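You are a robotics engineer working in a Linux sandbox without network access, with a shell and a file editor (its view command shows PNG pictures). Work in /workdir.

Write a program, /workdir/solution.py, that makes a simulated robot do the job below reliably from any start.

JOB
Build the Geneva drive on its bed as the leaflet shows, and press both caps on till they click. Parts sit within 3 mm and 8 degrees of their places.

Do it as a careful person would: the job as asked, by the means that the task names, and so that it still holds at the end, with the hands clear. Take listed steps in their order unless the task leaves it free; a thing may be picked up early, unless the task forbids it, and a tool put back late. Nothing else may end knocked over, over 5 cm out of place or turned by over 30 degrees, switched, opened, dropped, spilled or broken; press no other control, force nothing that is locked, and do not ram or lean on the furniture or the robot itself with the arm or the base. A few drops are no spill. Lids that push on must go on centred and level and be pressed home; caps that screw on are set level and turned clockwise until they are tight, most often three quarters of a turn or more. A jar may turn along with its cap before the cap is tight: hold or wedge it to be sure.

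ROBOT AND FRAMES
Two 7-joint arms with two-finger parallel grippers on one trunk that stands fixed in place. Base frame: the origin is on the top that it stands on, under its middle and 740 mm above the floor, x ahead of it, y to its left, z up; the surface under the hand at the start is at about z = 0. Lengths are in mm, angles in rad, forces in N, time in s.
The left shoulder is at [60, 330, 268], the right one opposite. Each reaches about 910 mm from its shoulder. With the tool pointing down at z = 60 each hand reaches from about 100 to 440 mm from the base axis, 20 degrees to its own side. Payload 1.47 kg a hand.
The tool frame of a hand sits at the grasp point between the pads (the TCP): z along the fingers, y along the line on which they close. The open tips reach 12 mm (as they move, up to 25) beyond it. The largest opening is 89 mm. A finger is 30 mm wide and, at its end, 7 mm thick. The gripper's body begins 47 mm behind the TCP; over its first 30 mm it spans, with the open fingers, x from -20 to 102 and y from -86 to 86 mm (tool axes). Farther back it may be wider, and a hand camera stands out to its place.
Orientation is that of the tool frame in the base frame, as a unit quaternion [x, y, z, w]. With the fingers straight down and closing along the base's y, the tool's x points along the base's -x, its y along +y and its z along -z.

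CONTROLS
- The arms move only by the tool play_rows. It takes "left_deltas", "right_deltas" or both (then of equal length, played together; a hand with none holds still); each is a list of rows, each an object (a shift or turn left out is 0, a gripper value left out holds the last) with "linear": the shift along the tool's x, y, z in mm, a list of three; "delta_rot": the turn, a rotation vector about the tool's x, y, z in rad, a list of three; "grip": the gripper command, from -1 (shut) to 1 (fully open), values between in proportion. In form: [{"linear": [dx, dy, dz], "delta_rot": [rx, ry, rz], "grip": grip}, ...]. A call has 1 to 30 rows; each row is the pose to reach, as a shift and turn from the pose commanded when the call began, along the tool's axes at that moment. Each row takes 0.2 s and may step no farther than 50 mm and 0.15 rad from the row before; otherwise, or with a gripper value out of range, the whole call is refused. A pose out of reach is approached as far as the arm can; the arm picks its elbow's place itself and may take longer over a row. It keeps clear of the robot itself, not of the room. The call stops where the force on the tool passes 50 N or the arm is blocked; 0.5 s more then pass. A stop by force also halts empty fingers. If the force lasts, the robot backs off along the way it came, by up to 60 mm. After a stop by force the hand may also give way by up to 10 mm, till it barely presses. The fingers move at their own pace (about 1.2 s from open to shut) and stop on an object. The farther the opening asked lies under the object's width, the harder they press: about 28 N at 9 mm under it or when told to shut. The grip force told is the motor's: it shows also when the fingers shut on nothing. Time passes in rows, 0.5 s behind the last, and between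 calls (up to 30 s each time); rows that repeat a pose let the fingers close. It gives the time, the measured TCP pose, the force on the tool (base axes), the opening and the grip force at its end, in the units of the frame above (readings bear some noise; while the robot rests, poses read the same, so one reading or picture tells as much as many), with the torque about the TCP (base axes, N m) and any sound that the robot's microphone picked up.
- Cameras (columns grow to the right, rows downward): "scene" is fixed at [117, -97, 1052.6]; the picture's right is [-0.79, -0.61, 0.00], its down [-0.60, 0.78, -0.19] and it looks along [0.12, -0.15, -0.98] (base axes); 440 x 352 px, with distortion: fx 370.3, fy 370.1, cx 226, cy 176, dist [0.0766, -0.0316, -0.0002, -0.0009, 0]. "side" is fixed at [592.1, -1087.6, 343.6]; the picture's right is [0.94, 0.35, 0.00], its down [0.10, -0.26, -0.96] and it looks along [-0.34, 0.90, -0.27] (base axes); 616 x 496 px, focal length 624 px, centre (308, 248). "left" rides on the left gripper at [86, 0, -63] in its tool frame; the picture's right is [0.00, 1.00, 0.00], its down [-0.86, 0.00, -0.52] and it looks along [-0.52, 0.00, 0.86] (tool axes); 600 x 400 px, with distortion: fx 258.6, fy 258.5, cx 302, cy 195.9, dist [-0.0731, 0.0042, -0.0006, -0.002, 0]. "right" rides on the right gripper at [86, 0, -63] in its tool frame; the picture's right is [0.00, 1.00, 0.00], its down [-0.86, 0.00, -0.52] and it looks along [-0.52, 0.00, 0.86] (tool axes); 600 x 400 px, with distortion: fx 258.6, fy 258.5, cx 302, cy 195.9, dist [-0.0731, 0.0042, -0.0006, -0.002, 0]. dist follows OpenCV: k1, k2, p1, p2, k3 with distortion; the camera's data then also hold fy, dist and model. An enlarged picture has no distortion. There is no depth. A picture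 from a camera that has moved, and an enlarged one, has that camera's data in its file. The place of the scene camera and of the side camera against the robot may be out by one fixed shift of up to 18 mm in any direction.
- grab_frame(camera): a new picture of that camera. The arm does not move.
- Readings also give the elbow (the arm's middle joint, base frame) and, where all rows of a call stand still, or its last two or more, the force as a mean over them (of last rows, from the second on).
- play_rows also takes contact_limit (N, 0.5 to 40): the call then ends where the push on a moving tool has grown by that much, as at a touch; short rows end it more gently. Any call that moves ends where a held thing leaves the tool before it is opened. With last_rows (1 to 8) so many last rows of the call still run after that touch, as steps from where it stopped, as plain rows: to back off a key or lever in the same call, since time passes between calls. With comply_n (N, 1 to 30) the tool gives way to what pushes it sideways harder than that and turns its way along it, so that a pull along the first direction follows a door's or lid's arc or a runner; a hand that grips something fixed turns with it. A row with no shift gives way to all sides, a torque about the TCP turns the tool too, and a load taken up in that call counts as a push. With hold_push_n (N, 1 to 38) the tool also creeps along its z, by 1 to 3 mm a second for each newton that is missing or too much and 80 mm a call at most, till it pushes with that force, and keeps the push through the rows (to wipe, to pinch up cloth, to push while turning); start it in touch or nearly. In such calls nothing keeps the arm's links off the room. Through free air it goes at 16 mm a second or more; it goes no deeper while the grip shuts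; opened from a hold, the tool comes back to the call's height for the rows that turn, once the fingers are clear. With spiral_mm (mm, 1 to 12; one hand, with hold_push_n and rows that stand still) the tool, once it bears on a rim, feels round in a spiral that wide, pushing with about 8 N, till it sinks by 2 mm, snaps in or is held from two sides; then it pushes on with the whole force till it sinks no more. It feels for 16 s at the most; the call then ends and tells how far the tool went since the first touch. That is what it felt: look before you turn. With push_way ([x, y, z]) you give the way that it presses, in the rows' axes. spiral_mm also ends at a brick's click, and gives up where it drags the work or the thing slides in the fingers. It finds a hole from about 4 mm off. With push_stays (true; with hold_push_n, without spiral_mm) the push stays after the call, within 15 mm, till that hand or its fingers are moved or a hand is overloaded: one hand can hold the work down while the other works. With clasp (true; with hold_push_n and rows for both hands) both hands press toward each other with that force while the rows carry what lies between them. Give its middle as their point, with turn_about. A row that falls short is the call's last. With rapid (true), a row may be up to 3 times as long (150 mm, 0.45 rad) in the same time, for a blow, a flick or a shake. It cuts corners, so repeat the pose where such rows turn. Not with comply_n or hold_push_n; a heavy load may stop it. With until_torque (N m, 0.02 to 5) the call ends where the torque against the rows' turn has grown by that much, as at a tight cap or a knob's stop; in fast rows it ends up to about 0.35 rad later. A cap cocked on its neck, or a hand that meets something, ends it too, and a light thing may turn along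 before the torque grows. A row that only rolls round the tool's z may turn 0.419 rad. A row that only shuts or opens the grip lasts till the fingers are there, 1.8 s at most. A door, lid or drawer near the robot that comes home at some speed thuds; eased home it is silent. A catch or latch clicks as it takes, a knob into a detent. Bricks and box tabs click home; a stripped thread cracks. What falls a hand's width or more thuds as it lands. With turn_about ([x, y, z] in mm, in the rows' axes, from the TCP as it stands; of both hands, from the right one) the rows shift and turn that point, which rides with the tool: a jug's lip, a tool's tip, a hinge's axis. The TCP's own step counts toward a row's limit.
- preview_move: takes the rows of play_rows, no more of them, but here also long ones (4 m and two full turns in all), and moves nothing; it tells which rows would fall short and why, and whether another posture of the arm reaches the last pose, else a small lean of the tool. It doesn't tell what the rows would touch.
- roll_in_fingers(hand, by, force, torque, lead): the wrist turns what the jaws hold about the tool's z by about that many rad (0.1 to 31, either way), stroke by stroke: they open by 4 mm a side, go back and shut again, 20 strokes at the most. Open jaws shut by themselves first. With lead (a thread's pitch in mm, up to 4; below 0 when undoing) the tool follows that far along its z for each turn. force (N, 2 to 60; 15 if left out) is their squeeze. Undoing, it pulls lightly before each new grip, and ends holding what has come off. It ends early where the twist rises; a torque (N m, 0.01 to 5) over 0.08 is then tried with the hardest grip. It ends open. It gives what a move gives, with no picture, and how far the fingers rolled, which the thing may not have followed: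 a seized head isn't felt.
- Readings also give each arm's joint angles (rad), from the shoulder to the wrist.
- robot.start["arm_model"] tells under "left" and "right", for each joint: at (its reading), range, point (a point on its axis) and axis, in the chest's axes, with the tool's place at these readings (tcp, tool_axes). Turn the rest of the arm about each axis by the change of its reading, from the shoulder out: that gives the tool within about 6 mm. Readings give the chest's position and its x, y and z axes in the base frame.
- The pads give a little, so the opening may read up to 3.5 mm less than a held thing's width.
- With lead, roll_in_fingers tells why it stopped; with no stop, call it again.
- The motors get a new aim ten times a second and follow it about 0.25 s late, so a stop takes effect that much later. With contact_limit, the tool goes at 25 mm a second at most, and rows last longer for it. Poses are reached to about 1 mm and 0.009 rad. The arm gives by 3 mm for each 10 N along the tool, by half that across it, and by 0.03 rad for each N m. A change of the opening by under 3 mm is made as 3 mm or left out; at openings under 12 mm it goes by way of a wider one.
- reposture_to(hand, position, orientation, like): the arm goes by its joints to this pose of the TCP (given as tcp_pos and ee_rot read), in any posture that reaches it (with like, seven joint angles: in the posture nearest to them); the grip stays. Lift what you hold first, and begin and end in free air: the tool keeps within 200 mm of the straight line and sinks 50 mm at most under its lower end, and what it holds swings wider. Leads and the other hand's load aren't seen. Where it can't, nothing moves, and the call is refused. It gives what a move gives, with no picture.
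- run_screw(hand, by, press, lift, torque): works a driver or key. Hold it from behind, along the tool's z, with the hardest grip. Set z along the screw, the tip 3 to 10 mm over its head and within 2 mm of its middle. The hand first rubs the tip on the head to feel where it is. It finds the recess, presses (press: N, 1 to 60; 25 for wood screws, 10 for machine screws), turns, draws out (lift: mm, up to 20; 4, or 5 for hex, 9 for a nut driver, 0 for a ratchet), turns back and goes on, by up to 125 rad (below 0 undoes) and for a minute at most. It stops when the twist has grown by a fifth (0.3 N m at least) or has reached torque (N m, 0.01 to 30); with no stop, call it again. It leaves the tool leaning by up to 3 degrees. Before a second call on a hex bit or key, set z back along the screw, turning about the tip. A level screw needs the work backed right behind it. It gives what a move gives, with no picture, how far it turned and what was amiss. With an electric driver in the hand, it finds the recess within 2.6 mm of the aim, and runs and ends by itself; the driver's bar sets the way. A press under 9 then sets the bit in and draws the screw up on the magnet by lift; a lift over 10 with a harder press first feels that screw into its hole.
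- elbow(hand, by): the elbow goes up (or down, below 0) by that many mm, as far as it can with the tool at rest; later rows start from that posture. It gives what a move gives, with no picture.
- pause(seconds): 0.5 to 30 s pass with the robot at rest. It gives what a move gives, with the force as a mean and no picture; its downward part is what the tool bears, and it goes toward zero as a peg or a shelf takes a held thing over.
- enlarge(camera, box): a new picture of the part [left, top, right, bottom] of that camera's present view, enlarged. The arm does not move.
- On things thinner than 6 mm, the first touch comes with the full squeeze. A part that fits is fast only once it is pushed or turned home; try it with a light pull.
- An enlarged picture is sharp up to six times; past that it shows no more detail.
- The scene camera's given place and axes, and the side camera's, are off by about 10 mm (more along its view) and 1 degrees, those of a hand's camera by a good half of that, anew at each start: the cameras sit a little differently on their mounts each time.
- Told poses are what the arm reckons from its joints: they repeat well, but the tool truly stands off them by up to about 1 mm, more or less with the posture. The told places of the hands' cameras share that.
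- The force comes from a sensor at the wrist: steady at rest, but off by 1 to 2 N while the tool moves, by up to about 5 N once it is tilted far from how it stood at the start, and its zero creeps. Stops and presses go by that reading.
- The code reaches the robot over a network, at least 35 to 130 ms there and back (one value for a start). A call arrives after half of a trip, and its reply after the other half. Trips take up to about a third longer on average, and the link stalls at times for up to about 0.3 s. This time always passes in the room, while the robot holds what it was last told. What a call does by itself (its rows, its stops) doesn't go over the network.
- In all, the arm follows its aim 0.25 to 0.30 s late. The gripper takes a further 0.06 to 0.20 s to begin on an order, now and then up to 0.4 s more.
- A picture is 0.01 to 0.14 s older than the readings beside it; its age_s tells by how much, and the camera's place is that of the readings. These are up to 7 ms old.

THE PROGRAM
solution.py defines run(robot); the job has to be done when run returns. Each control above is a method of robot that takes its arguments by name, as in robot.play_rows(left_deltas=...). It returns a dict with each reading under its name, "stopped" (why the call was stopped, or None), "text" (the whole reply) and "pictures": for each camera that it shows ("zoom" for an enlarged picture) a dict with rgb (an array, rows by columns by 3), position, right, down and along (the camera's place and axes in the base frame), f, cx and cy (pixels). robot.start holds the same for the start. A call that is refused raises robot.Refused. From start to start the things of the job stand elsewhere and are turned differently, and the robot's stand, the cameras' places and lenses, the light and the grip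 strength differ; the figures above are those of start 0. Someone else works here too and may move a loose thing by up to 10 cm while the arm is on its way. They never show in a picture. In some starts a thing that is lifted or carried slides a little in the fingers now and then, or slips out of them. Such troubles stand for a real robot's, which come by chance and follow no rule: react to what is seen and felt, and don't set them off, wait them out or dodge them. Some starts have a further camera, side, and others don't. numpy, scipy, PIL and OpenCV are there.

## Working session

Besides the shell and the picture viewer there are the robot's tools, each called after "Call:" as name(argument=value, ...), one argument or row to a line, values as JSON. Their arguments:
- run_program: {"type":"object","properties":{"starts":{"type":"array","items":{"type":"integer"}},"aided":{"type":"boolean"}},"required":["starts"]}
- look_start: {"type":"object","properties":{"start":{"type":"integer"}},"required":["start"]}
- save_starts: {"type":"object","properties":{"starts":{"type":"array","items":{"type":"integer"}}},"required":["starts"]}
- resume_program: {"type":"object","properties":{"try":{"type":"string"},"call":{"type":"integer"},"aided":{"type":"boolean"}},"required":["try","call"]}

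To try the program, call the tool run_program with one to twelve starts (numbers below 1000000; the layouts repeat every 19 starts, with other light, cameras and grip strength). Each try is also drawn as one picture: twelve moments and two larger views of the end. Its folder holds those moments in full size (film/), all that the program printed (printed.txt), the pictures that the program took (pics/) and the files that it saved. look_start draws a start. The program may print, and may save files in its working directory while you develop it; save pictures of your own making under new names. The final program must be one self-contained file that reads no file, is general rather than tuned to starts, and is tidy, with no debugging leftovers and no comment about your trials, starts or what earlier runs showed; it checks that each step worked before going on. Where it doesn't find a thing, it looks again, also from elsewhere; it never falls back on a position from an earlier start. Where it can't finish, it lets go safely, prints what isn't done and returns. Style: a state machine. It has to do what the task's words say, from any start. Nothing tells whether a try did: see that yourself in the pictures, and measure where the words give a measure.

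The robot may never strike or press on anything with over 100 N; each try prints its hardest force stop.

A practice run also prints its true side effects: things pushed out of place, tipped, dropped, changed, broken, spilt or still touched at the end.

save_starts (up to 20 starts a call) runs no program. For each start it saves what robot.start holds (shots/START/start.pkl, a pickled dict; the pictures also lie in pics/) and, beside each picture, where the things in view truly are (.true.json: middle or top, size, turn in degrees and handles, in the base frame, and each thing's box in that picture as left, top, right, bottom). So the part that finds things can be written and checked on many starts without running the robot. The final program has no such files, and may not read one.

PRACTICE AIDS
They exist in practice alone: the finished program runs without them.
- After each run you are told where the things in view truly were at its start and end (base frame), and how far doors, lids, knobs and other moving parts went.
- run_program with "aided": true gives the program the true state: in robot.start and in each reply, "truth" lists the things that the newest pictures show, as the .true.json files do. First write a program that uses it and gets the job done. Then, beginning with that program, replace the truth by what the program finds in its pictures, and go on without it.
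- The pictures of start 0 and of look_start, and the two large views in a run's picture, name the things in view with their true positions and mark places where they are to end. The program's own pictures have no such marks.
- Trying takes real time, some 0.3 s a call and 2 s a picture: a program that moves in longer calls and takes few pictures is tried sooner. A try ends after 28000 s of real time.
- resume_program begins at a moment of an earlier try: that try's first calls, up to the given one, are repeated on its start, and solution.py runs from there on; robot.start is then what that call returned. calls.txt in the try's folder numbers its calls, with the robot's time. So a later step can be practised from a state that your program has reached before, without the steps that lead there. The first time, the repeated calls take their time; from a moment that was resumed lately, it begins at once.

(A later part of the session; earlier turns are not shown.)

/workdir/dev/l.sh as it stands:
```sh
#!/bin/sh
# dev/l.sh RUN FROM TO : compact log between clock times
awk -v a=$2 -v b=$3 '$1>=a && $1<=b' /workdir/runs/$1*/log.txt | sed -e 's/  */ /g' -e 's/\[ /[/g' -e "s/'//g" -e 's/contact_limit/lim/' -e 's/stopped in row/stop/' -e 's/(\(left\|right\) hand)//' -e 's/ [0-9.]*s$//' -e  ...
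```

```bash
cd /workdir; dev/l.sh 016_start0 150 212 | grep -v "SURVEY\|CHOOSE" | cut -c1-260; echo;  dev/l.sh 016_start4 185 213 | cut -c1-260; echo; dev/l.sh 016_start6 118 156 | cut -c1-260; echo; dev/l.sh 016_start7 408 436 | cut -c1-260
```

```text
 151.6 #93 play r 8 [-3.9 -0.7 89.3] {lim: 5} p [442.7 -80. 29.5] F [-0.4 0.1 -0.5] o 37.2 
 151.6 #94 fit27 tall collar 0.06 n=572 moved [-1.1 -5.5 0. ] [0. -0.1 0.5] err [-56.2 4.3 -0.9] 0.0 tilt 0
 153.3 #95 play r 5 [3.4 0.5 -89. ] p [430.9 -87.5 117.6] F [-0.4 0.2 -0.5] o 37.2 
 157.9 #96 play r 20 [-157.8 378.3 -432.3] p [440.2 -534.8 510.8] F [-0.2 0.3 -0.3] o 88.8 
 161.1 #97 play r 12 [-229.7 370.7 -21.5] p [60. -750.2 511. ] F [-0.2 0.2 -0.2] o 88.8 
 164.5 #98 repo r 0 p [60.2 -749.5 510.7] F [-0.4 0. 0. ] o 88.8 
 164.5 #107 stock28 tall collar [-1.1 -2. -0.5] 0.0
 164.5 #107 CALIBRATE tall collar 
 168.6 #108 repo l 0 p [60.3 750. 510.7] F [-0.4 -0.1 -0.3] o 88.8 
 173.3 #109 play l 20 [-386. 494.4 -2.3] p [554.5 362.6 513.6] F [-0.5 0.3 -0.4] o 88.8 
 177.9 #110 play l 20 [-309.1 652.9 54.3] p [309.2 -308.4 397.3] F [-0.7 -0.4 0.7] o 88.8 
 178.8 #111 elbo l 0 {by: 200} p [309.7 -308.5 394.9] F [-0.2 -0.4 -0.4] o 88.8 {left hand out of reach, approached as far as the arm can: row 1} 
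 180.0 #112 play l 3 [17.8 -1.5 42. ] p [323.3 -337.9 363.4] F [-0.1 0. 0.1] o 88.8 
 180.0 #113 fit29 bed 0.75 n=763 moved [-2.1 -3.9 -7.9] [-0. -0. -0.1] err [-2.4 -4.4 -6.7] -0.7 tilt 0
 183.4 #114 play l 13 [-88.8 -13. 166.4] p [329.8 -318.6 176.5] F [-0.4 -0.2 -0.3] o 88.8 
 183.4 #115 fit30 bed 0.79 n=682 moved [-0.7 2.4 -8.9] [0.4 0. -0.1] err [-3.1 -1.9 -7.4] -0.7 tilt 0
 186.1 #116 play l 9 [-50.6 -50.3 -52.5] p [405.2 -280.7 204.2] F [-0.3 -0.3 -0.4] o 88.8 
 186.1 #117 fit31 bed 0.73 n=771 moved [2.3 -1.4 -6.1] [0.4 0.2 -0.1] err [-0.9 -3.1 -4.6] -0.9 tilt 0
 188.5 #118 play l 10 [-44.5 199.2 -134.4] p [253. -279.5 310.5] F [-0.4 -0.7 -0.5] o 88.8 {left hand out of reach, approached as far as the arm can: row 8 (row 8: the arm would meet the other arm; sh
 189.4 #119 elbo l 0 {by: 200} p [253.5 -279.6 310.3] F [-0.3 -0.3 -0.3] o 88.8 {left hand out of reach, approached as far as the arm can: row 1} 
 190.4 #120 play l 4 [-28.7 58.1 -23.6] p [253.6 -279.9 311.6] F [-0.5 -0.3 -0.2] o 88.8 {left hand out of reach, approached as far as the arm can: row 2 (row 2: the arm would meet the other arm; shor
 191.3 #121 elbo l 0 {by: 200} p [253.6 -279.9 311.5] F [-0.5 -0.3 -0.3] o 88.8 {left hand out of reach, approached as far as the arm can: row 1} 
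 192.3 #122 play l 4 [-29.7 58.1 -22.9] p [253.6 -279.9 311.5] F [-0.5 -0.2 -0.3] o 88.8 {left hand out of reach, approached as far as the arm can: row 2 (row 2: the arm would meet the other arm; shor
 193.2 #123 elbo l 0 {by: 200} p [253.6 -279.9 311.5] F [-0.4 -0.2 -0.3] o 88.8 {left hand out of reach, approached as far as the arm can: row 1} 
 193.2 #123 !! Trouble the arm falls short
 193.2 #123 RECOVER tall collar 
 194.1 #124 play l 2 [0. -0. 0.] p [253.6 -279.9 311.5] F [-0.5 -0.2 -0.3] o 88.8 
 194.9 #125 play l 1 [0. -0. 0.] p [253.6 -279.9 311.5] F [-0.5 -0.3 -0.4] o 88.8 
 199.6 #126 play l 20 [-125.9 -505. -355.9] p [605.8 202.3 512.9] F [-0.5 -0.3 -0.4] o 88.8 
 204.2 #127 play l 20 [-416.1 -465.2 -188.3] p [243. 743.6 512.9] F [-0.4 -0.4 -0.2] o 88.8 
 206.2 #128 play l 7 [-67.5 -169.9 -5. ] p [59.6 748.9 511.3] F [-0.2 -0.1 -0.6] o 88.8 
 209.4 #129 repo l 0 p [60.2 748.9 510.3] F [0.1 -0.6 -0.4] o 88.8 
 209.4 #138 stock32 tall collar [-0.5 -2.7 -0.5] 0.0
 209.4 #138 !! Trouble no way to take the tall collar to its place
 209.4 #138 RECOVER tall collar 

 187.7 #106 play r 18 [-140.2 -316.2 -20.5] p [75.2 136.4 133.3] F [0. -0.7 0.1] o 88.8 
 187.7 #107 fit31 crank wheel 0.67 n=1130 moved [-4.2 1.9 0.1] [-0. 0.2 1.4] err [0.4 0.4 -0.4] -0.0 tilt 0
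 187.7 #107 GRASP crank wheel 
 189.9 #108 play r 1 [3.8 1.5 -0.4] p [71.7 138.8 133.3] F [-0.2 -0.9 0.1] o 34.7 
 194.0 #109 play r 8 [0.3 -0.6 87.6] {lim: 5} p [71.8 137.6 46. ] F [-0.2 -0.6 -0.1] o 34.7 
 194.0 #110 fit32 crank wheel 0.69 n=992 moved [0. -0.1 0.1] [-0.1 -0.2 0.3] err [0.5 0.4 -0.3] 0.3 tilt 0
 195.0 #111 play r 1 [0.4 0.8 0.1] p [70.8 138.2 46.3] F [0.1 -0.5 -0.2] o 34.7 
 196.6 #112 play r 2 [-0. 0. 0.] p [70.8 138.1 46.3] F [0.1 -0.5 0.1] o 23.9 
 198.7 #113 play r 8 [0.2 -0. -87.8] p [71.3 138.1 133.5] F [0. -0.5 -1.8] o 23.9 
 198.7 #113 CARRY crank wheel 
 201.0 #114 play r 20 [-194.5 -32.1 -12.4] p [137.3 128.8 143.7] F [-0.5 -1. -2. ] o 23.9 {right hand out of reach, approached as far as the arm can: row 8 (row 8: the arm would meet the other arm; sh
 201.8 #115 elbo r 0 {by: 200} p [137.2 129. 143.8] F [-0.5 -0.9 -1.8] o 23.9 {right hand out of reach, approached as far as the arm can: row 1} 
 202.9 #116 play r 20 [-164.9 100.7 -1.8] p [137.5 129.2 144.4] F [-0.2 -1.1 -2. ] o 23.9 {right hand out of reach, approached as far as the arm can: row 2 (row 2: the arm would meet the other arm; sh
 203.7 #117 elbo r 0 {by: 200} p [137.5 129.2 144.4] F [-0.3 -1. -1.9] o 23.9 {right hand out of reach, approached as far as the arm can: row 1} 
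 204.7 #118 play r 20 [-164.9 100.4 -1.5] p [137.5 129.2 144.4] F [-0.3 -1. -1.8] o 23.9 {right hand out of reach, approached as far as the arm can: row 2 (row 2: the arm would meet the other arm; sho
 205.6 #119 elbo r 0 {by: 200} p [137.5 129.2 144.4] F [-0.2 -0.9 -1.9] o 23.9 {right hand out of reach, approached as far as the arm can: row 1} 
 205.6 #119 !! Trouble the arm falls short
 205.6 #119 RECOVER crank wheel 
 206.6 #120 play r 2 [-0.1 0. 10.3] p [137.6 129.6 134.3] F [-0.4 -1. -1.6] o 23.9 
 206.6 #120 CARRY crank wheel 
 207.6 #121 play r 20 [-165.1 100.1 -11.3] p [137.6 129.7 144.7] F [-0.3 -0.8 -2. ] o 23.9 {right hand out of reach, approached as far as the arm can: row 2 (row 2: the arm would meet the other arm; s
 208.5 #122 elbo r 0 {by: 200} p [137.7 129.8 144.6] F [-0.2 -0.7 -1.9] o 23.9 {right hand out of reach, approached as far as the arm can: row 1} 
 209.5 #123 play r 20 [-164.6 101. -1.5] p [137.7 129.8 144.6] F [-0.3 -0.7 -1.9] o 23.9 {right hand out of reach, approached as far as the arm can: row 2 (row 2: the arm would meet the other arm; sho
 210.4 #124 elbo r 0 {by: 200} p [137.7 129.8 144.6] F [-0.3 -0.8 -1.9] o 23.9 {right hand out of reach, approached as far as the arm can: row 1} 
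 211.4 #125 play r 20 [-164.6 101. -1.5] p [137.7 129.8 144.6] F [-0.2 -0.8 -2. ] o 23.9 {right hand out of reach, approached as far as the arm can: row 2 (row 2: the arm would meet the other arm; sho
 212.3 #126 elbo r 0 {by: 200} p [137.7 129.8 144.6] F [-0.3 -0.7 -1.9] o 23.9 {right hand out of reach, approached as far as the arm can: row 1} 
 212.3 #126 !! Trouble the arm falls short
 212.3 #126 RECOVER crank wheel 

 119.6 #69 repo l 0 p [61.3 750. 510.5] F [-0.1 -0.3 0.2] o 88.8 
 124.3 #70 play l 20 [-357.2 500.5 -2.8] p [560.9 391.9 512.5] F [0.3 -0.1 0.3] o 88.8 
 129.0 #71 play l 20 [-397.9 571.6 -10.7] p [243.6 -223.7 439. ] F [-1. 0.4 1. ] o 88.8 
 130.1 #72 play l 2 [-28.4 -1.4 70.2] p [244.8 -224.2 363.3] F [-0.7 0.5 1.1] o 88.8 
 130.1 #73 fit18 bed 0.73 n=824 moved [-4.2 0.8 -5.1] [0.2 -0.2 0. ] err [-4.2 0.4 -3.7] -0.1 tilt 0
 133.6 #74 play l 17 [-76.3 35. 174.1] p [211.5 -233.3 350.2] F [-0.1 -0.4 0.2] o 88.8 {left hand out of reach, approached as far as the arm can: row 13 (row 13: the arm would meet the other arm; shor
 134.9 #75 elbo l 0 {by: 200} p [211.5 -233.3 349.7] F [-0.3 -0.4 0. ] o 88.8 {left hand out of reach, approached as far as the arm can: row 1} 
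 136.1 #76 play l 6 [-1. -0. 176.5] p [211.3 -233.4 349.9] F [-0.4 -0.2 0. ] o 88.8 {left hand out of reach, approached as far as the arm can: row 3 (row 3: the arm would meet the other arm; short by 
 137.1 #77 elbo l 0 {by: 200} p [211.3 -233.4 349.7] F [-0.3 -0.2 0. ] o 88.8 {left hand out of reach, approached as far as the arm can: row 1} 
 138.3 #78 play l 6 [0.7 -0.3 176.5] p [210.6 -232.4 350. ] F [-0.2 -0.4 -0.1] o 88.8 {left hand out of reach, approached as far as the arm can: row 3 (row 3: the arm would meet the other arm; short b
 139.2 #79 elbo l 0 {by: 200} p [210.6 -232.4 349.8] F [-0.3 -0.4 0. ] o 88.8 {left hand out of reach, approached as far as the arm can: row 1} 
 139.2 #79 !! Trouble the arm falls short
 139.2 #79 RECOVER tall collar 
 140.2 #80 play l 2 [-0. 0. 0.] p [210.6 -232.4 349.9] F [-0.2 -0.4 0. ] o 88.8 
 141.1 #81 play l 1 [-0. 0. 0.] p [210.6 -232.4 349.9] F [-0.2 -0.4 -0. ] o 88.8 
 141.1 #81 SURVEY tall collar 
 146.6 #82 play l 20 [-516.6 381.8 -166.2] p [487.9 346.4 513.2] F [-0.1 -0.5 0. ] o 88.8 
 151.6 #83 play l 18 [-585.8 -48.1 1.4] p [59.2 749.6 511. ] F [-0.1 -0.3 0. ] o 88.8 
 155.0 #84 repo l 0 p [60.7 749.7 511.1] F [-0.2 -0.4 0.1] o 88.8 
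 155.0 #93 stock19 tall collar [-0.5 0.1 -0.5] 0.0
 155.0 #93 CHOOSE tall collar 
 155.0 #93 !! Trouble no way to take the tall collar to its place
 155.0 #93 RECOVER tall collar 

 408.7 #241 play r 2 [0.3 -0.4 4.7] {lim: 5} p [489. -119.6 94.5] F [-0.1 0.3 -0.1] o 32.0 rel [0. -0.3 13.2] [0.3 -0.1 0.3]
 408.7 #241 INSERT handle 
 411.9 #242 play r 13 [0.1 0.1 12.2] {comply_n: 1, lim: 14} p [488.8 -119.4 81.5] F [-0.3 0.1 -0.1] o 32.0 rel [-0.2 -0.1 0.2] [0.3 -0.1 0.3]
 413.3 #243 play r 4 [0. 0. 3.2] {comply_n: 1, lim: 5} p [488.8 -119.5 81.4] F [-0.3 0.1 0.6] o 32.0 stop 4 : LIMIT; the commanded pose now lies on the rows line, as far along as the tool got rel [-0.
 413.3 #243 RELEASE handle 
 414.7 #244 play r 2 [0. 0. 0.] p [488.8 -119.5 81.4] F [-0.3 0.2 0.3] o 43.2 rel [-0.1 -0.1 0.1] [0.3 -0.1 0.3]
 416.2 #245 play r 4 [-0.3 -0.3 -52.1] p [489.1 -119.9 133.7] F [-0.2 0.2 0.5] o 43.2 
 416.2 #245 CHECK handle 
 418.0 #246 play r 2 [0. 0. -0.] p [488.8 -119.3 133.9] F [-0.1 0.2 0.3] o 88.8 
 418.0 #247 fit75 bed 0.78 n=712 moved [-0.1 -0. 0.1] [-0.1 0.1 0.1] err [-1. -1. 1.6] 0.4 tilt 0
 418.0 #248 fit76 crank wheel 0.78 n=961 moved [-0.1 -0. -0.1] [0. -0.2 -0.2] err [-0.8 0.1 -0.9] 0.3 tilt 0
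 418.0 #249 fit77 handle 0.87 n=897 moved [-0.1 -0.6 -0.2] [1.3 -0.2 0.2] err [-0.6 -0.1 -0.5] 0.4 tilt 1
 418.0 #249 CHOOSE handle 
 418.0 #249 APPROACH dial right pick [684. -8.7 0. ] place [509.8 -1.6]
 421.6 #250 play r 14 [5.2 -213.4 2.8] p [576.4 -102.2 134.1] F [-0.2 0.2 0.3] o 88.8 {right hand out of reach, approached as far as the arm can: row 7 (row 7: the arm is stretched; short by 17.0 mm a
 422.6 #251 elbo r 0 {by: 200} p [576.1 -102.1 134.3] F [-0.1 0. 0.1] o 88.8 {right hand out of reach, approached as far as the arm can: row 1} 
 423.6 #252 play r 9 [83.9 -92.2 2.1] p [576.4 -101.2 134.1] F [-0.1 0.2 0.4] o 88.8 {right hand out of reach, approached as far as the arm can: row 2 (row 2: the arm is stretched; short by 17.0 mm an
 424.8 #253 elbo r 0 {by: 200} p [576.4 -101.3 134.2] F [-0.2 0.3 0.3] o 88.8 {right hand out of reach, approached as far as the arm can: row 1} 
 425.8 #254 play r 9 [85. -90.7 2.2] p [576.8 -100.7 133.9] F [-0.1 0.3 0.5] o 88.8 {right hand out of reach, approached as far as the arm can: row 2 (row 2: the arm is stretched; short by 17.0 mm and
 427.1 #255 elbo r 0 {by: 200} p [576.9 -100.8 134.1] F [-0.2 0. 0.2] o 88.8 {right hand out of reach, approached as far as the arm can: row 1} 
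 427.1 #255 !! Trouble the arm falls short
 427.1 #255 RECOVER dial 
 428.1 #256 play r 2 [0. 0. 0.] p [576.9 -100.8 134. ] F [-0.2 0.2 0.3] o 88.8 
 428.9 #257 play r 1 [0. 0. 0.] p [576.9 -100.8 134. ] F [-0.2 0.2 0.4] o 88.8 
 428.9 #257 SURVEY dial 
 430.9 #258 play r 20 [181.1 493.7 -381.9] p [530.2 -122.2 285.4] F [-0.2 0.1 0.3] o 88.8 {right hand out of reach, approached as far as the arm can: row 4 (row 4: joint 5, 6 at its end (1 is at the s
 431.8 #259 elbo r 0 {by: 200} p [530.1 -121.9 285.1] F [-0.2 0.1 0.2] o 88.8 {right hand out of reach, approached as far as the arm can: row 1} 
 432.7 #260 play r 20 [184.8 574.6 -231.5] p [525.8 -124.2 294.3] F [0.1 0.4 0.4] o 88.8 {right hand out of reach, approached as far as the arm can: row 1 (row 1: joint 5, 6 at its end (1 is at the sh
 433.6 #261 elbo r 0 {by: 200} p [525.7 -124.1 294.5] F [0. 0.3 0.1] o 88.8 {right hand out of reach, approached as far as the arm can: row 1} 
 434.5 #262 play r 20 [187. 568.2 -227. ] p [522.6 -125. 300.6] F [-0.4 0.1 0.5] o 88.8 {right hand out of reach, approached as far as the arm can: row 1 (row 1: joint 5, 6 at its end (1 is at the sho
 435.4 #263 elbo r 0 {by: 200} p [522.6 -125. 300.5] F [-0.3 0.2 0.1] o 88.8 {right hand out of reach, approached as far as the arm can: row 1} 
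 435.4 #263 !! Trouble the arm falls short
 435.4 #263 RECOVER dial 
```

```bash
cd /workdir; grep -h "#118 \|#120 " runs/016_start0/log.txt | grep -o "row [0-9]* (row.*" | cut -c1-400; grep -h "#114 " runs/016_start4/log.txt | grep -o "row [0-9]* (row.*"| cut -c1-400;  grep -h "#250 \|#258 " runs/016_start7/log.txt | grep -o "row [0-9]* (row.*"| cut -c1-400; sed -n '114,116p' runs/016_start4/calls.txt | cut -c1-300; ls runs/016_start4/film; python3 - <<'E'
import cv2, numpy as np
ims=[cv2.imread(f'runs/016_start{s}/film.png')[600:,:] for s in (4,7)]
cv2.imwrite('v/m.jpg',np.vstack(ims))
E
```

```text
row 8 (row 8: the arm would meet the other arm; short by 34.0 mm and 0.07 rad)'} 
row 2 (row 2: the arm would meet the other arm; short by 35.0 mm and 0.07 rad)'} 
row 8 (row 8: the arm would meet the other arm; short by 7.0 mm and 0.087 rad)'} 
row 7 (row 7: the arm is stretched; short by 17.0 mm and 0.122 rad)'} 
row 4 (row 4: joint 5, 6 at its end (1 is at the shoulder); short by 18.0 mm and 0.0 rad)'} 
114 201.0 s play_rows
115 201.8 s elbow
116 202.9 s play_rows
00_0s.png
01_17s.png
02_43s.png
03_57s.png
04_72s.png
05_96s.png
06_108s.png
07_135s.png
08_153s.png
09_172s.png
10_205s.png
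11_226s.png
```

View /workdir/v/m.jpg

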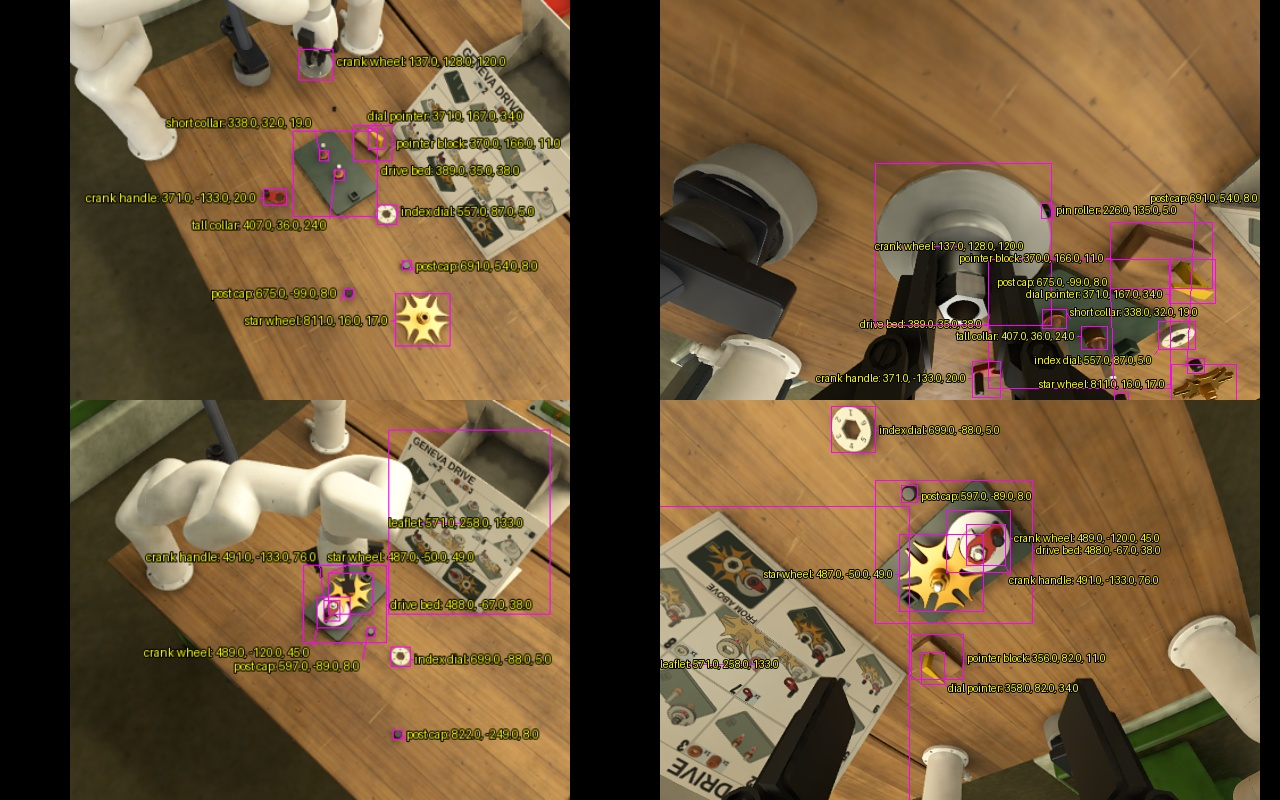

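```bash
cd /workdir; dev/l.sh 016_start7 255 400 | grep -v "CHOOSE\|RELEASE\|GRASP\|INSERT\|ALIGN\|CHECK" | sed 's/; the commanded pose now lies on the rows line, as far along as the tool got//' | cut -c1-175 | grep -v "fit.* bed" | head -90
```

```text
 256.1 #146 play l 2 [-0. -0. 0.] p [488.6 -120.7 68.6] F [-0. -0. 0.1] o 34.3 rel [-1. 0.3 -0.8] [-0. -0. -0.5]
 257.7 #147 play l 5 [0.1 -0.4 -65. ] p [488.2 -121.4 132.3] F [-0.3 0. 0.1] o 34.3 
 259.5 #148 play l 2 [-0. -0. 0.] p [488.5 -121.3 132.2] F [-0.1 0. 0.2] o 88.8 
 259.5 #150 fit41 crank wheel 0.78 n=1424 moved [-0.4 0.7 -0.7] [0.2 0. -0.4] err [-1. -0.6 -0.4] -0.1 tilt 0
 259.5 #150 APPROACH roller left pick [563. -2.5 0. ] place [648.3 -40.5]
 261.9 #151 play l 5 [-11.7 127.8 15. ] p [362.5 -145. 117.1] F [0. 0. 0.5] o 88.8 
 261.9 #152 fit42 roller 0.76 n=189 moved [0. 0.8 0.2] [0.2 0.1 0.1] err [-0.5 -0.2 0.2] 0.0 tilt 0
 263.4 #153 play l 1 [-0.4 -0.3 0.7] p [362.7 -144.8 115.5] F [-0.1 0. 0.3] o 22.8 
 267.6 #154 play l 8 [-0.1 -0.4 87.7] {lim: 5} p [363. -144.3 28.5] F [0. 0. 0.3] o 22.8 
 267.6 #155 fit43 roller 0.82 n=270 moved [-0.5 0.2 -0.4] [0.4 0.4 0.8] err [-1.1 0. -0.2] 0.0 tilt 0
 268.6 #156 play l 1 [-0.5 0.7 1.1] p [362.4 -143.7 27.5] F [-0.1 -0.2 0. ] o 22.8 
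 270.0 #157 play l 2 [0. 0. 0.] p [362.5 -143.8 27.6] F [0. -0.1 0.2] o 11.9 
 272.3 #158 play l 8 [-0. -0. -89.] p [362.2 -144. 116.8] F [0. -0.1 0. ] o 11.9 
 272.3 #158 CARRY roller 
 274.3 #159 play l 6 [73.1 -103.9 -9.7] p [488.6 -156.4 125.9] F [-0.2 -0.1 0.1] o 11.9 
 274.3 #160 fit44 roller 0.82 n=221 moved [-1.3 0.5 -1. ] [0.5 -0.1 -0.2] err [-1.5 1. -0.9] 0.0 tilt 1
 274.3 #162 fit46 crank wheel 0.71 n=1148 moved [-0.3 0.8 -0.5] [-0.1 0.2 -0.1] err [-1.3 -0.4 -0.6] -0.2 tilt 0
 275.9 #163 play l 1 [-0.9 -0.6 8.5] p [488.2 -155.5 117.5] F [-0.2 -0.3 0.1] o 11.9 rel [0. 1.2 57.9] [-0.1 -0.1 -0.2]
 278.8 #164 play l 3 [-0.8 -0.9 37.9] {lim: 5} p [489.8 -155.5 80.7] F [-0.1 0. -0.1] o 11.9 rel [0.1 -0.3 21.1] [-0.2 0.1 0.1]
 278.8 #165 fit47 roller 0.80 n=233 moved [0.5 -0.2 -0. ] [0.1 -0.1 -0. ] err [-0.9 0.4 -1.1] 0.0 tilt 1
 278.8 #167 fit49 crank wheel 0.66 n=612 moved [0.1 5.5 -0. ] [0.1 -0. -9.8] err [-1.2 -0.4 -0.4] -10.0 tilt 0
 280.8 #168 play l 4 [-0.7 6.8 5.9] {lim: 5} p [483.5 -155.2 74.6] F [0.2 0.1 0.1] o 11.9 rel [0.4 -0.5 14.9] [-0.2 0. 0.1]
 283.8 #169 play l 12 [-0.3 0. 11.9] {comply_n: 1, lim: 14} p [484.6 -155.5 70. ] F [-1.4 2. 10.4] o 11.9 rel [0.7 -1.7 10.3] [-0.2 -0.2 0.1]
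 300.7 #170 play l 3 [0. 0. 0.] {hold_push_n: 8, spiral_mm: 4} p [484.6 -155. 67.6] F [-0.3 0.3 8.1] o 11.9 {the left tool went since the first touch: [-0.4, 0.6, -2.4]} rel [
 302.2 #171 play l 11 [-0.3 0.1 10.9] {comply_n: 1, lim: 5} p [485.2 -154.3 67.5] F [-0.4 0.3 1.6] o 11.9 stop 5 : LIMIT rel
 302.2 #171 !! Trouble the roller stops 7.8 mm short
 302.2 #171 RECOVER roller 
 304.2 #172 play l 7 [1.4 -0.7 -50.3] p [485.2 -154.1 117.6] F [0. -0.1 0.1] o 11.9 
 304.2 #172 CARRY roller 
 305.4 #173 play l 3 [1.4 2.2 -10.2] p [483.1 -156.2 128.1] F [0.1 0.2 -0.3] o 11.9 
 305.4 #174 fit50 roller 0.79 n=237 moved [-0.1 0.4 0.7] [2.7 -0.6 -0.3] err [-0.7 1.1 -1.1] 0.0 tilt 2
 305.4 #176 fit52 crank wheel 0.63 n=1135 moved [-0.1 -5.1 0.3] [-0.1 0. 9.1] err [-1.1 -0.9 -0.4] -9.8 tilt 0
 307.1 #177 play l 1 [-2.2 -5.7 11.2] p [488.7 -153.9 116.7] F [0. 0. 0.] o 11.9 rel [-0.2 0.5 57.5] [0.1 0.2 0.2]
 309.2 #178 play l 3 [-2.3 -0.6 37.4] {lim: 5} p [488.8 -153.8 79.4] F [-0.1 0.1 0.2] o 11.9 rel [-0.2 0.2 20.2] [-0.2 -0.2 -0.3]
 309.2 #179 fit53 roller 0.79 n=247 moved [0.3 -0.6 -0.1] [0.2 -0.1 -0.8] err [-0.9 0.7 -0.8] 0.0 tilt 1
 309.2 #181 fit55 crank wheel 0.71 n=678 moved [0.2 0. -0.2] [0.2 -0.1 10. ] err [-1.2 -0.9 -0.2] 0.1 tilt 0
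 311.1 #182 play l 3 [-1.3 -5.9 4.9] {lim: 5} p [494.9 -153.4 74.5] F [0. 0.1 0.1] o 11.9 rel [0.6 -0.3 15.1] [0. -0.2 -0.1]
 314.3 #183 play l 13 [-0.9 -0. 12. ] {comply_n: 1, lim: 14} p [494.8 -152.1 61.6] F [0. 0.1 0.3] o 11.9 rel [-0.9 0. 2.1] [0.4 0.2 0.5]
 316.1 #184 play l 6 [-0.3 -0.1 5.1] {comply_n: 1, lim: 5} p [495. -152.4 58.3] F [0. -0.2 2. ] o 11.9 rel [-0.6 -0.3 -1.2] [0.4 0.1 0.5]
 317.5 #185 play l 2 [0. 0. 0.] p [494.6 -152.3 57. ] F [-0.2 -0.2 1.4] o 22.8 rel [-0.7 0.1 -2.5] [0.4 0.1 0.5]
 318.9 #186 play l 4 [3.8 0.5 -57.4] p [495. -152. 114.4] F [-0.1 -0.1 -0.1] o 23.1 
 320.9 #187 play l 2 [0. 0. 0.] p [495.1 -152.1 114.6] F [0.1 -0. -0. ] o 88.8 
 320.9 #189 fit57 crank wheel 0.75 n=1353 moved [0. -0.3 -0.2] [0.1 -0. 0.1] err [-0.9 -0.4 -0.5] 0.3 tilt 0
 320.9 #190 fit58 roller 0.79 n=195 moved [-0.2 0.4 -0.1] [0.6 0.1 -1.3] err [-0.8 -0.4 -0.2] 0.0 tilt 0
 320.9 #190 APPROACH star wheel right pick [856.3 17.3 51.6] place [495.2 -1.8]
 328.7 #191 play l 20 [-526. -3.9 -431.8] p [488.4 401.4 510.8] F [0.3 0. 0.3] o 88.8 
 332.4 #192 play l 15 [-500.1 -232.3 -20.7] p [60.9 749.6 512.2] F [-0.1 -0.1 0.1] o 88.8 
 335.6 #193 repo l 0 p [60.5 750.2 511.2] F [0.1 0. 0.1] o 88.8 
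 337.2 #194 repo r 0 p [61.2 -749. 510.4] F [-0.1 0.2 0. ] o 88.8 
 342.7 #195 play r 20 [-114.4 -529.2 -1.5] p [588.9 -635.6 512.6] F [-0.5 0.1 0. ] o 88.8 
 348.1 #196 play r 20 [-92.8 -611.2 145.9] p [780.7 -54.5 340.3] F [-2.5 0.2 1.5] o 88.8 
 349.9 #197 play r 5 [-168.6 1.3 133.2] p [781.6 -55.7 125.3] F [-2.4 0.3 1.2] o 88.8 
 349.9 #198 fit59 star wheel 0.80 n=1708 moved [-2. -1.5 -0.9] [0.1 -0.2 -1.2] err [0.3 -0.7 -0.9] -0.1 tilt 0
 352.2 #199 play r 1 [-2.6 -2.6 -3.5] p [776.3 -55.9 125.1] F [-2.5 0.2 1.3] o 39.3 
 358.3 #200 play r 10 [-13.6 0.7 126.5] {lim: 5} p [847.6 -0. 36.3] F [-2.6 0.1 1.5] o 39.3 
 358.3 #201 fit60 star wheel 0.69 n=1506 moved [0. 0.1 0.4] [-0.1 0.1 -0. ] err [0.3 -0.7 -0.5] -0.2 tilt 0
 359.3 #202 play r 1 [0. -0.6 0.1] p [847.8 1.3 36.6] F [-2.8 0.1 1.5] o 39.3 
 360.9 #203 play r 2 [-0. 0. 0.] p [847.7 1.4 36.4] F [-2.8 0.2 1.5] o 28.1 
 363.6 #204 play r 10 [14.2 -0. -126.6] p [776. -55.8 125.3] F [-2.4 0.1 -3.4] o 28.1 
 363.6 #204 CARRY star wheel 
 366.3 #205 play r 10 [-137.8 -187.2 -191.8] p [475.6 -58. 135.7] F [-2.6 0. -3.6] o 28.1 
 367.6 #206 elbo r 0 {by: 200} p [474.8 -57.8 134.8] F [-2.6 -0.1 -3.9] o 28.1 {right hand out of reach, approached as far as the arm can: row 1} 
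 367.6 #207 fit61 star wheel 0.75 n=1523 moved [0.6 -0.3 0.4] [0. -0.2 0. ] err [0.8 -1.3 -0.7] 0.3 tilt 1
 368.8 #209 play r 1 [-7.4 0.9 7.2] p [476.5 -58.1 124.9] F [-2.3 0. -3.5] o 28.1 rel [0.3 0.3 56.8] [-0. -0.2 -0.4]
 369.6 #210 play r 1 [-3.9 -0.2 2.8] {lim: 5} p [476.7 -58. 120.4] F [-2.5 -0.1 -3.7] o 28.1 rel [0.5 0.2 52.3] [-0.1 -0.1 0.1]
 369.6 #211 fit63 star wheel 0.78 n=1513 moved [-0.1 0.1 -0.5] [0.1 -0.1 0. ] err [0.4 -1.2 -0.7] -0.2 tilt 0
 371.0 #213 play r 2 [-3.9 0. 2.8] {lim: 5} p [477. -58.1 115.3] F [-2.4 0. -3.7] o 28.1 rel [0.6 -0.1 46.7] [0.4 0.2 0.3]
 374.0 #214 play r 12 [-9.1 0.1 7.3] {comply_n: 1, lim: 14} p [476.1 -58. 103.5] F [-2.5 0.4 -3.5] o 28.1 rel [-0.1 -0.7 34.9] [0.4 0.2 0.3]
 375.6 #215 play r 5 [-17.1 0.2 13.6] {comply_n: 1, lim: 12} p [476.3 -57.7 81.2] F [-3.4 0.4 -3.9] o 28.1 rel [0.2 -0.8 12.6] [0.3 0.2 0.2]
 379.7 #216 play r 16 [-12.2 0.1 9.7] {comply_n: 1, lim: 5} p [476. -57.6 68.3] F [-2.4 0.3 -0.9] o 28.1 stop 16 : LIMIT rel
 381.2 #217 play r 2 [0. 0. 0.] p [476. -57.6 68.2] F [-2.6 0.1 0.8] o 38.9 rel [0.1 -1. -0.4] [0.4 -0. 0.2]
 382.6 #218 play r 4 [44.4 -0.5 -35.1] p [475.5 -57.4 124.5] F [-2.4 -0.2 1.1] o 38.9 
 384.6 #219 play r 2 [0. -0. -0.] p [475.8 -57.3 124.6] F [-2.4 0.1 1.1] o 88.4 
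 384.6 #221 fit66 star wheel 0.77 n=1597 moved [0.1 -0. 0.1] [0.3 0.1 0.3] err [0.9 -0.9 -0.7] -0.2 tilt 0
 384.6 #221 APPROACH handle right pick [408.9 -43.8 0. ] place [478.2 -105.7]
 388.5 #222 play r 14 [-90.2 202.9 -99.8] p [468.8 -300.6 114.1] F [-0.2 0.1 0.5] o 88.8 
 389.7 #223 elbo r 0 {by: 200} p [469.2 -300.8 114.6] F [0.1 0.1 0.2] o 88.8 {right hand out of reach, approached as far as the arm can: row 1} 
 389.7 #224 fit67 handle 0.81 n=805 moved [-1. 0.6 -0.3] [-0.1 -0.1 -1.6] err [-1. -1.2 -0.3] -0.2 tilt 0
 391.7 #225 play r 1 [-2.5 0.3 0.3] p [466.2 -299.6 113.9] F [0. 0.3 0.1] o 42.9 
 395.8 #226 play r 7 [0.8 -0.7 88. ] {lim: 5} p [467.7 -300.1 25.6] F [0. -0.1 0.2] o 42.9 
 395.8 #227 fit68 handle 0.82 n=730 moved [-0.4 0.2 -0. ] [-0. -0.1 0.1] err [-1.4 -0.9 -0.3] -0.2 tilt 0
 396.8 #228 play r 1 [-1.2 0. -0.3] p [466.9 -299.2 25.6] F [-0.2 0.2 0.4] o 42.9 
 398.2 #229 play r 2 [0. 0. 0.] p [466.9 -299.3 25.6] F [-0.2 0.1 0.5] o 32.0 
```

```bash
cd /workdir; wc -l src/*.py dev/*.py
```

```text
    18 src/00_head.py
   180 src/10_shapes.py
    45 src/15_parts.py
    42 src/17_kinds.py
    62 src/20_vision.py
    83 src/22_fit.py
    39 src/24_camera.py
    99 src/26_find.py
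   116 src/30_arm.py
    84 src/32_move.py
   209 src/40_bench.py
   105 src/50_look.py
   339 src/60_build.py
    26 dev/bias.py
    20 dev/cal.py
    16 dev/det.py
    24 dev/det2.py
    15 dev/det3.py
    15 dev/det4.py
    57 dev/dims.py
     2 dev/ed.py
     8 dev/fits.py
    10 dev/g1.py
    24 dev/g2.py
    13 dev/g3.py
     6 dev/g4.py
    16 dev/g5.py
    62 dev/kin0.py
    25 dev/lf.py
     8 dev/m.py
    21 dev/p_survey.py
    29 dev/pl.py
    14 dev/pl2.py
     9 dev/refit.py
    17 dev/s.py
     8 dev/sv.py
    17 dev/tab.py
    18 dev/util.py
    72 dev/wrap.py
    12 dev/x_head.py
  1985 total
```

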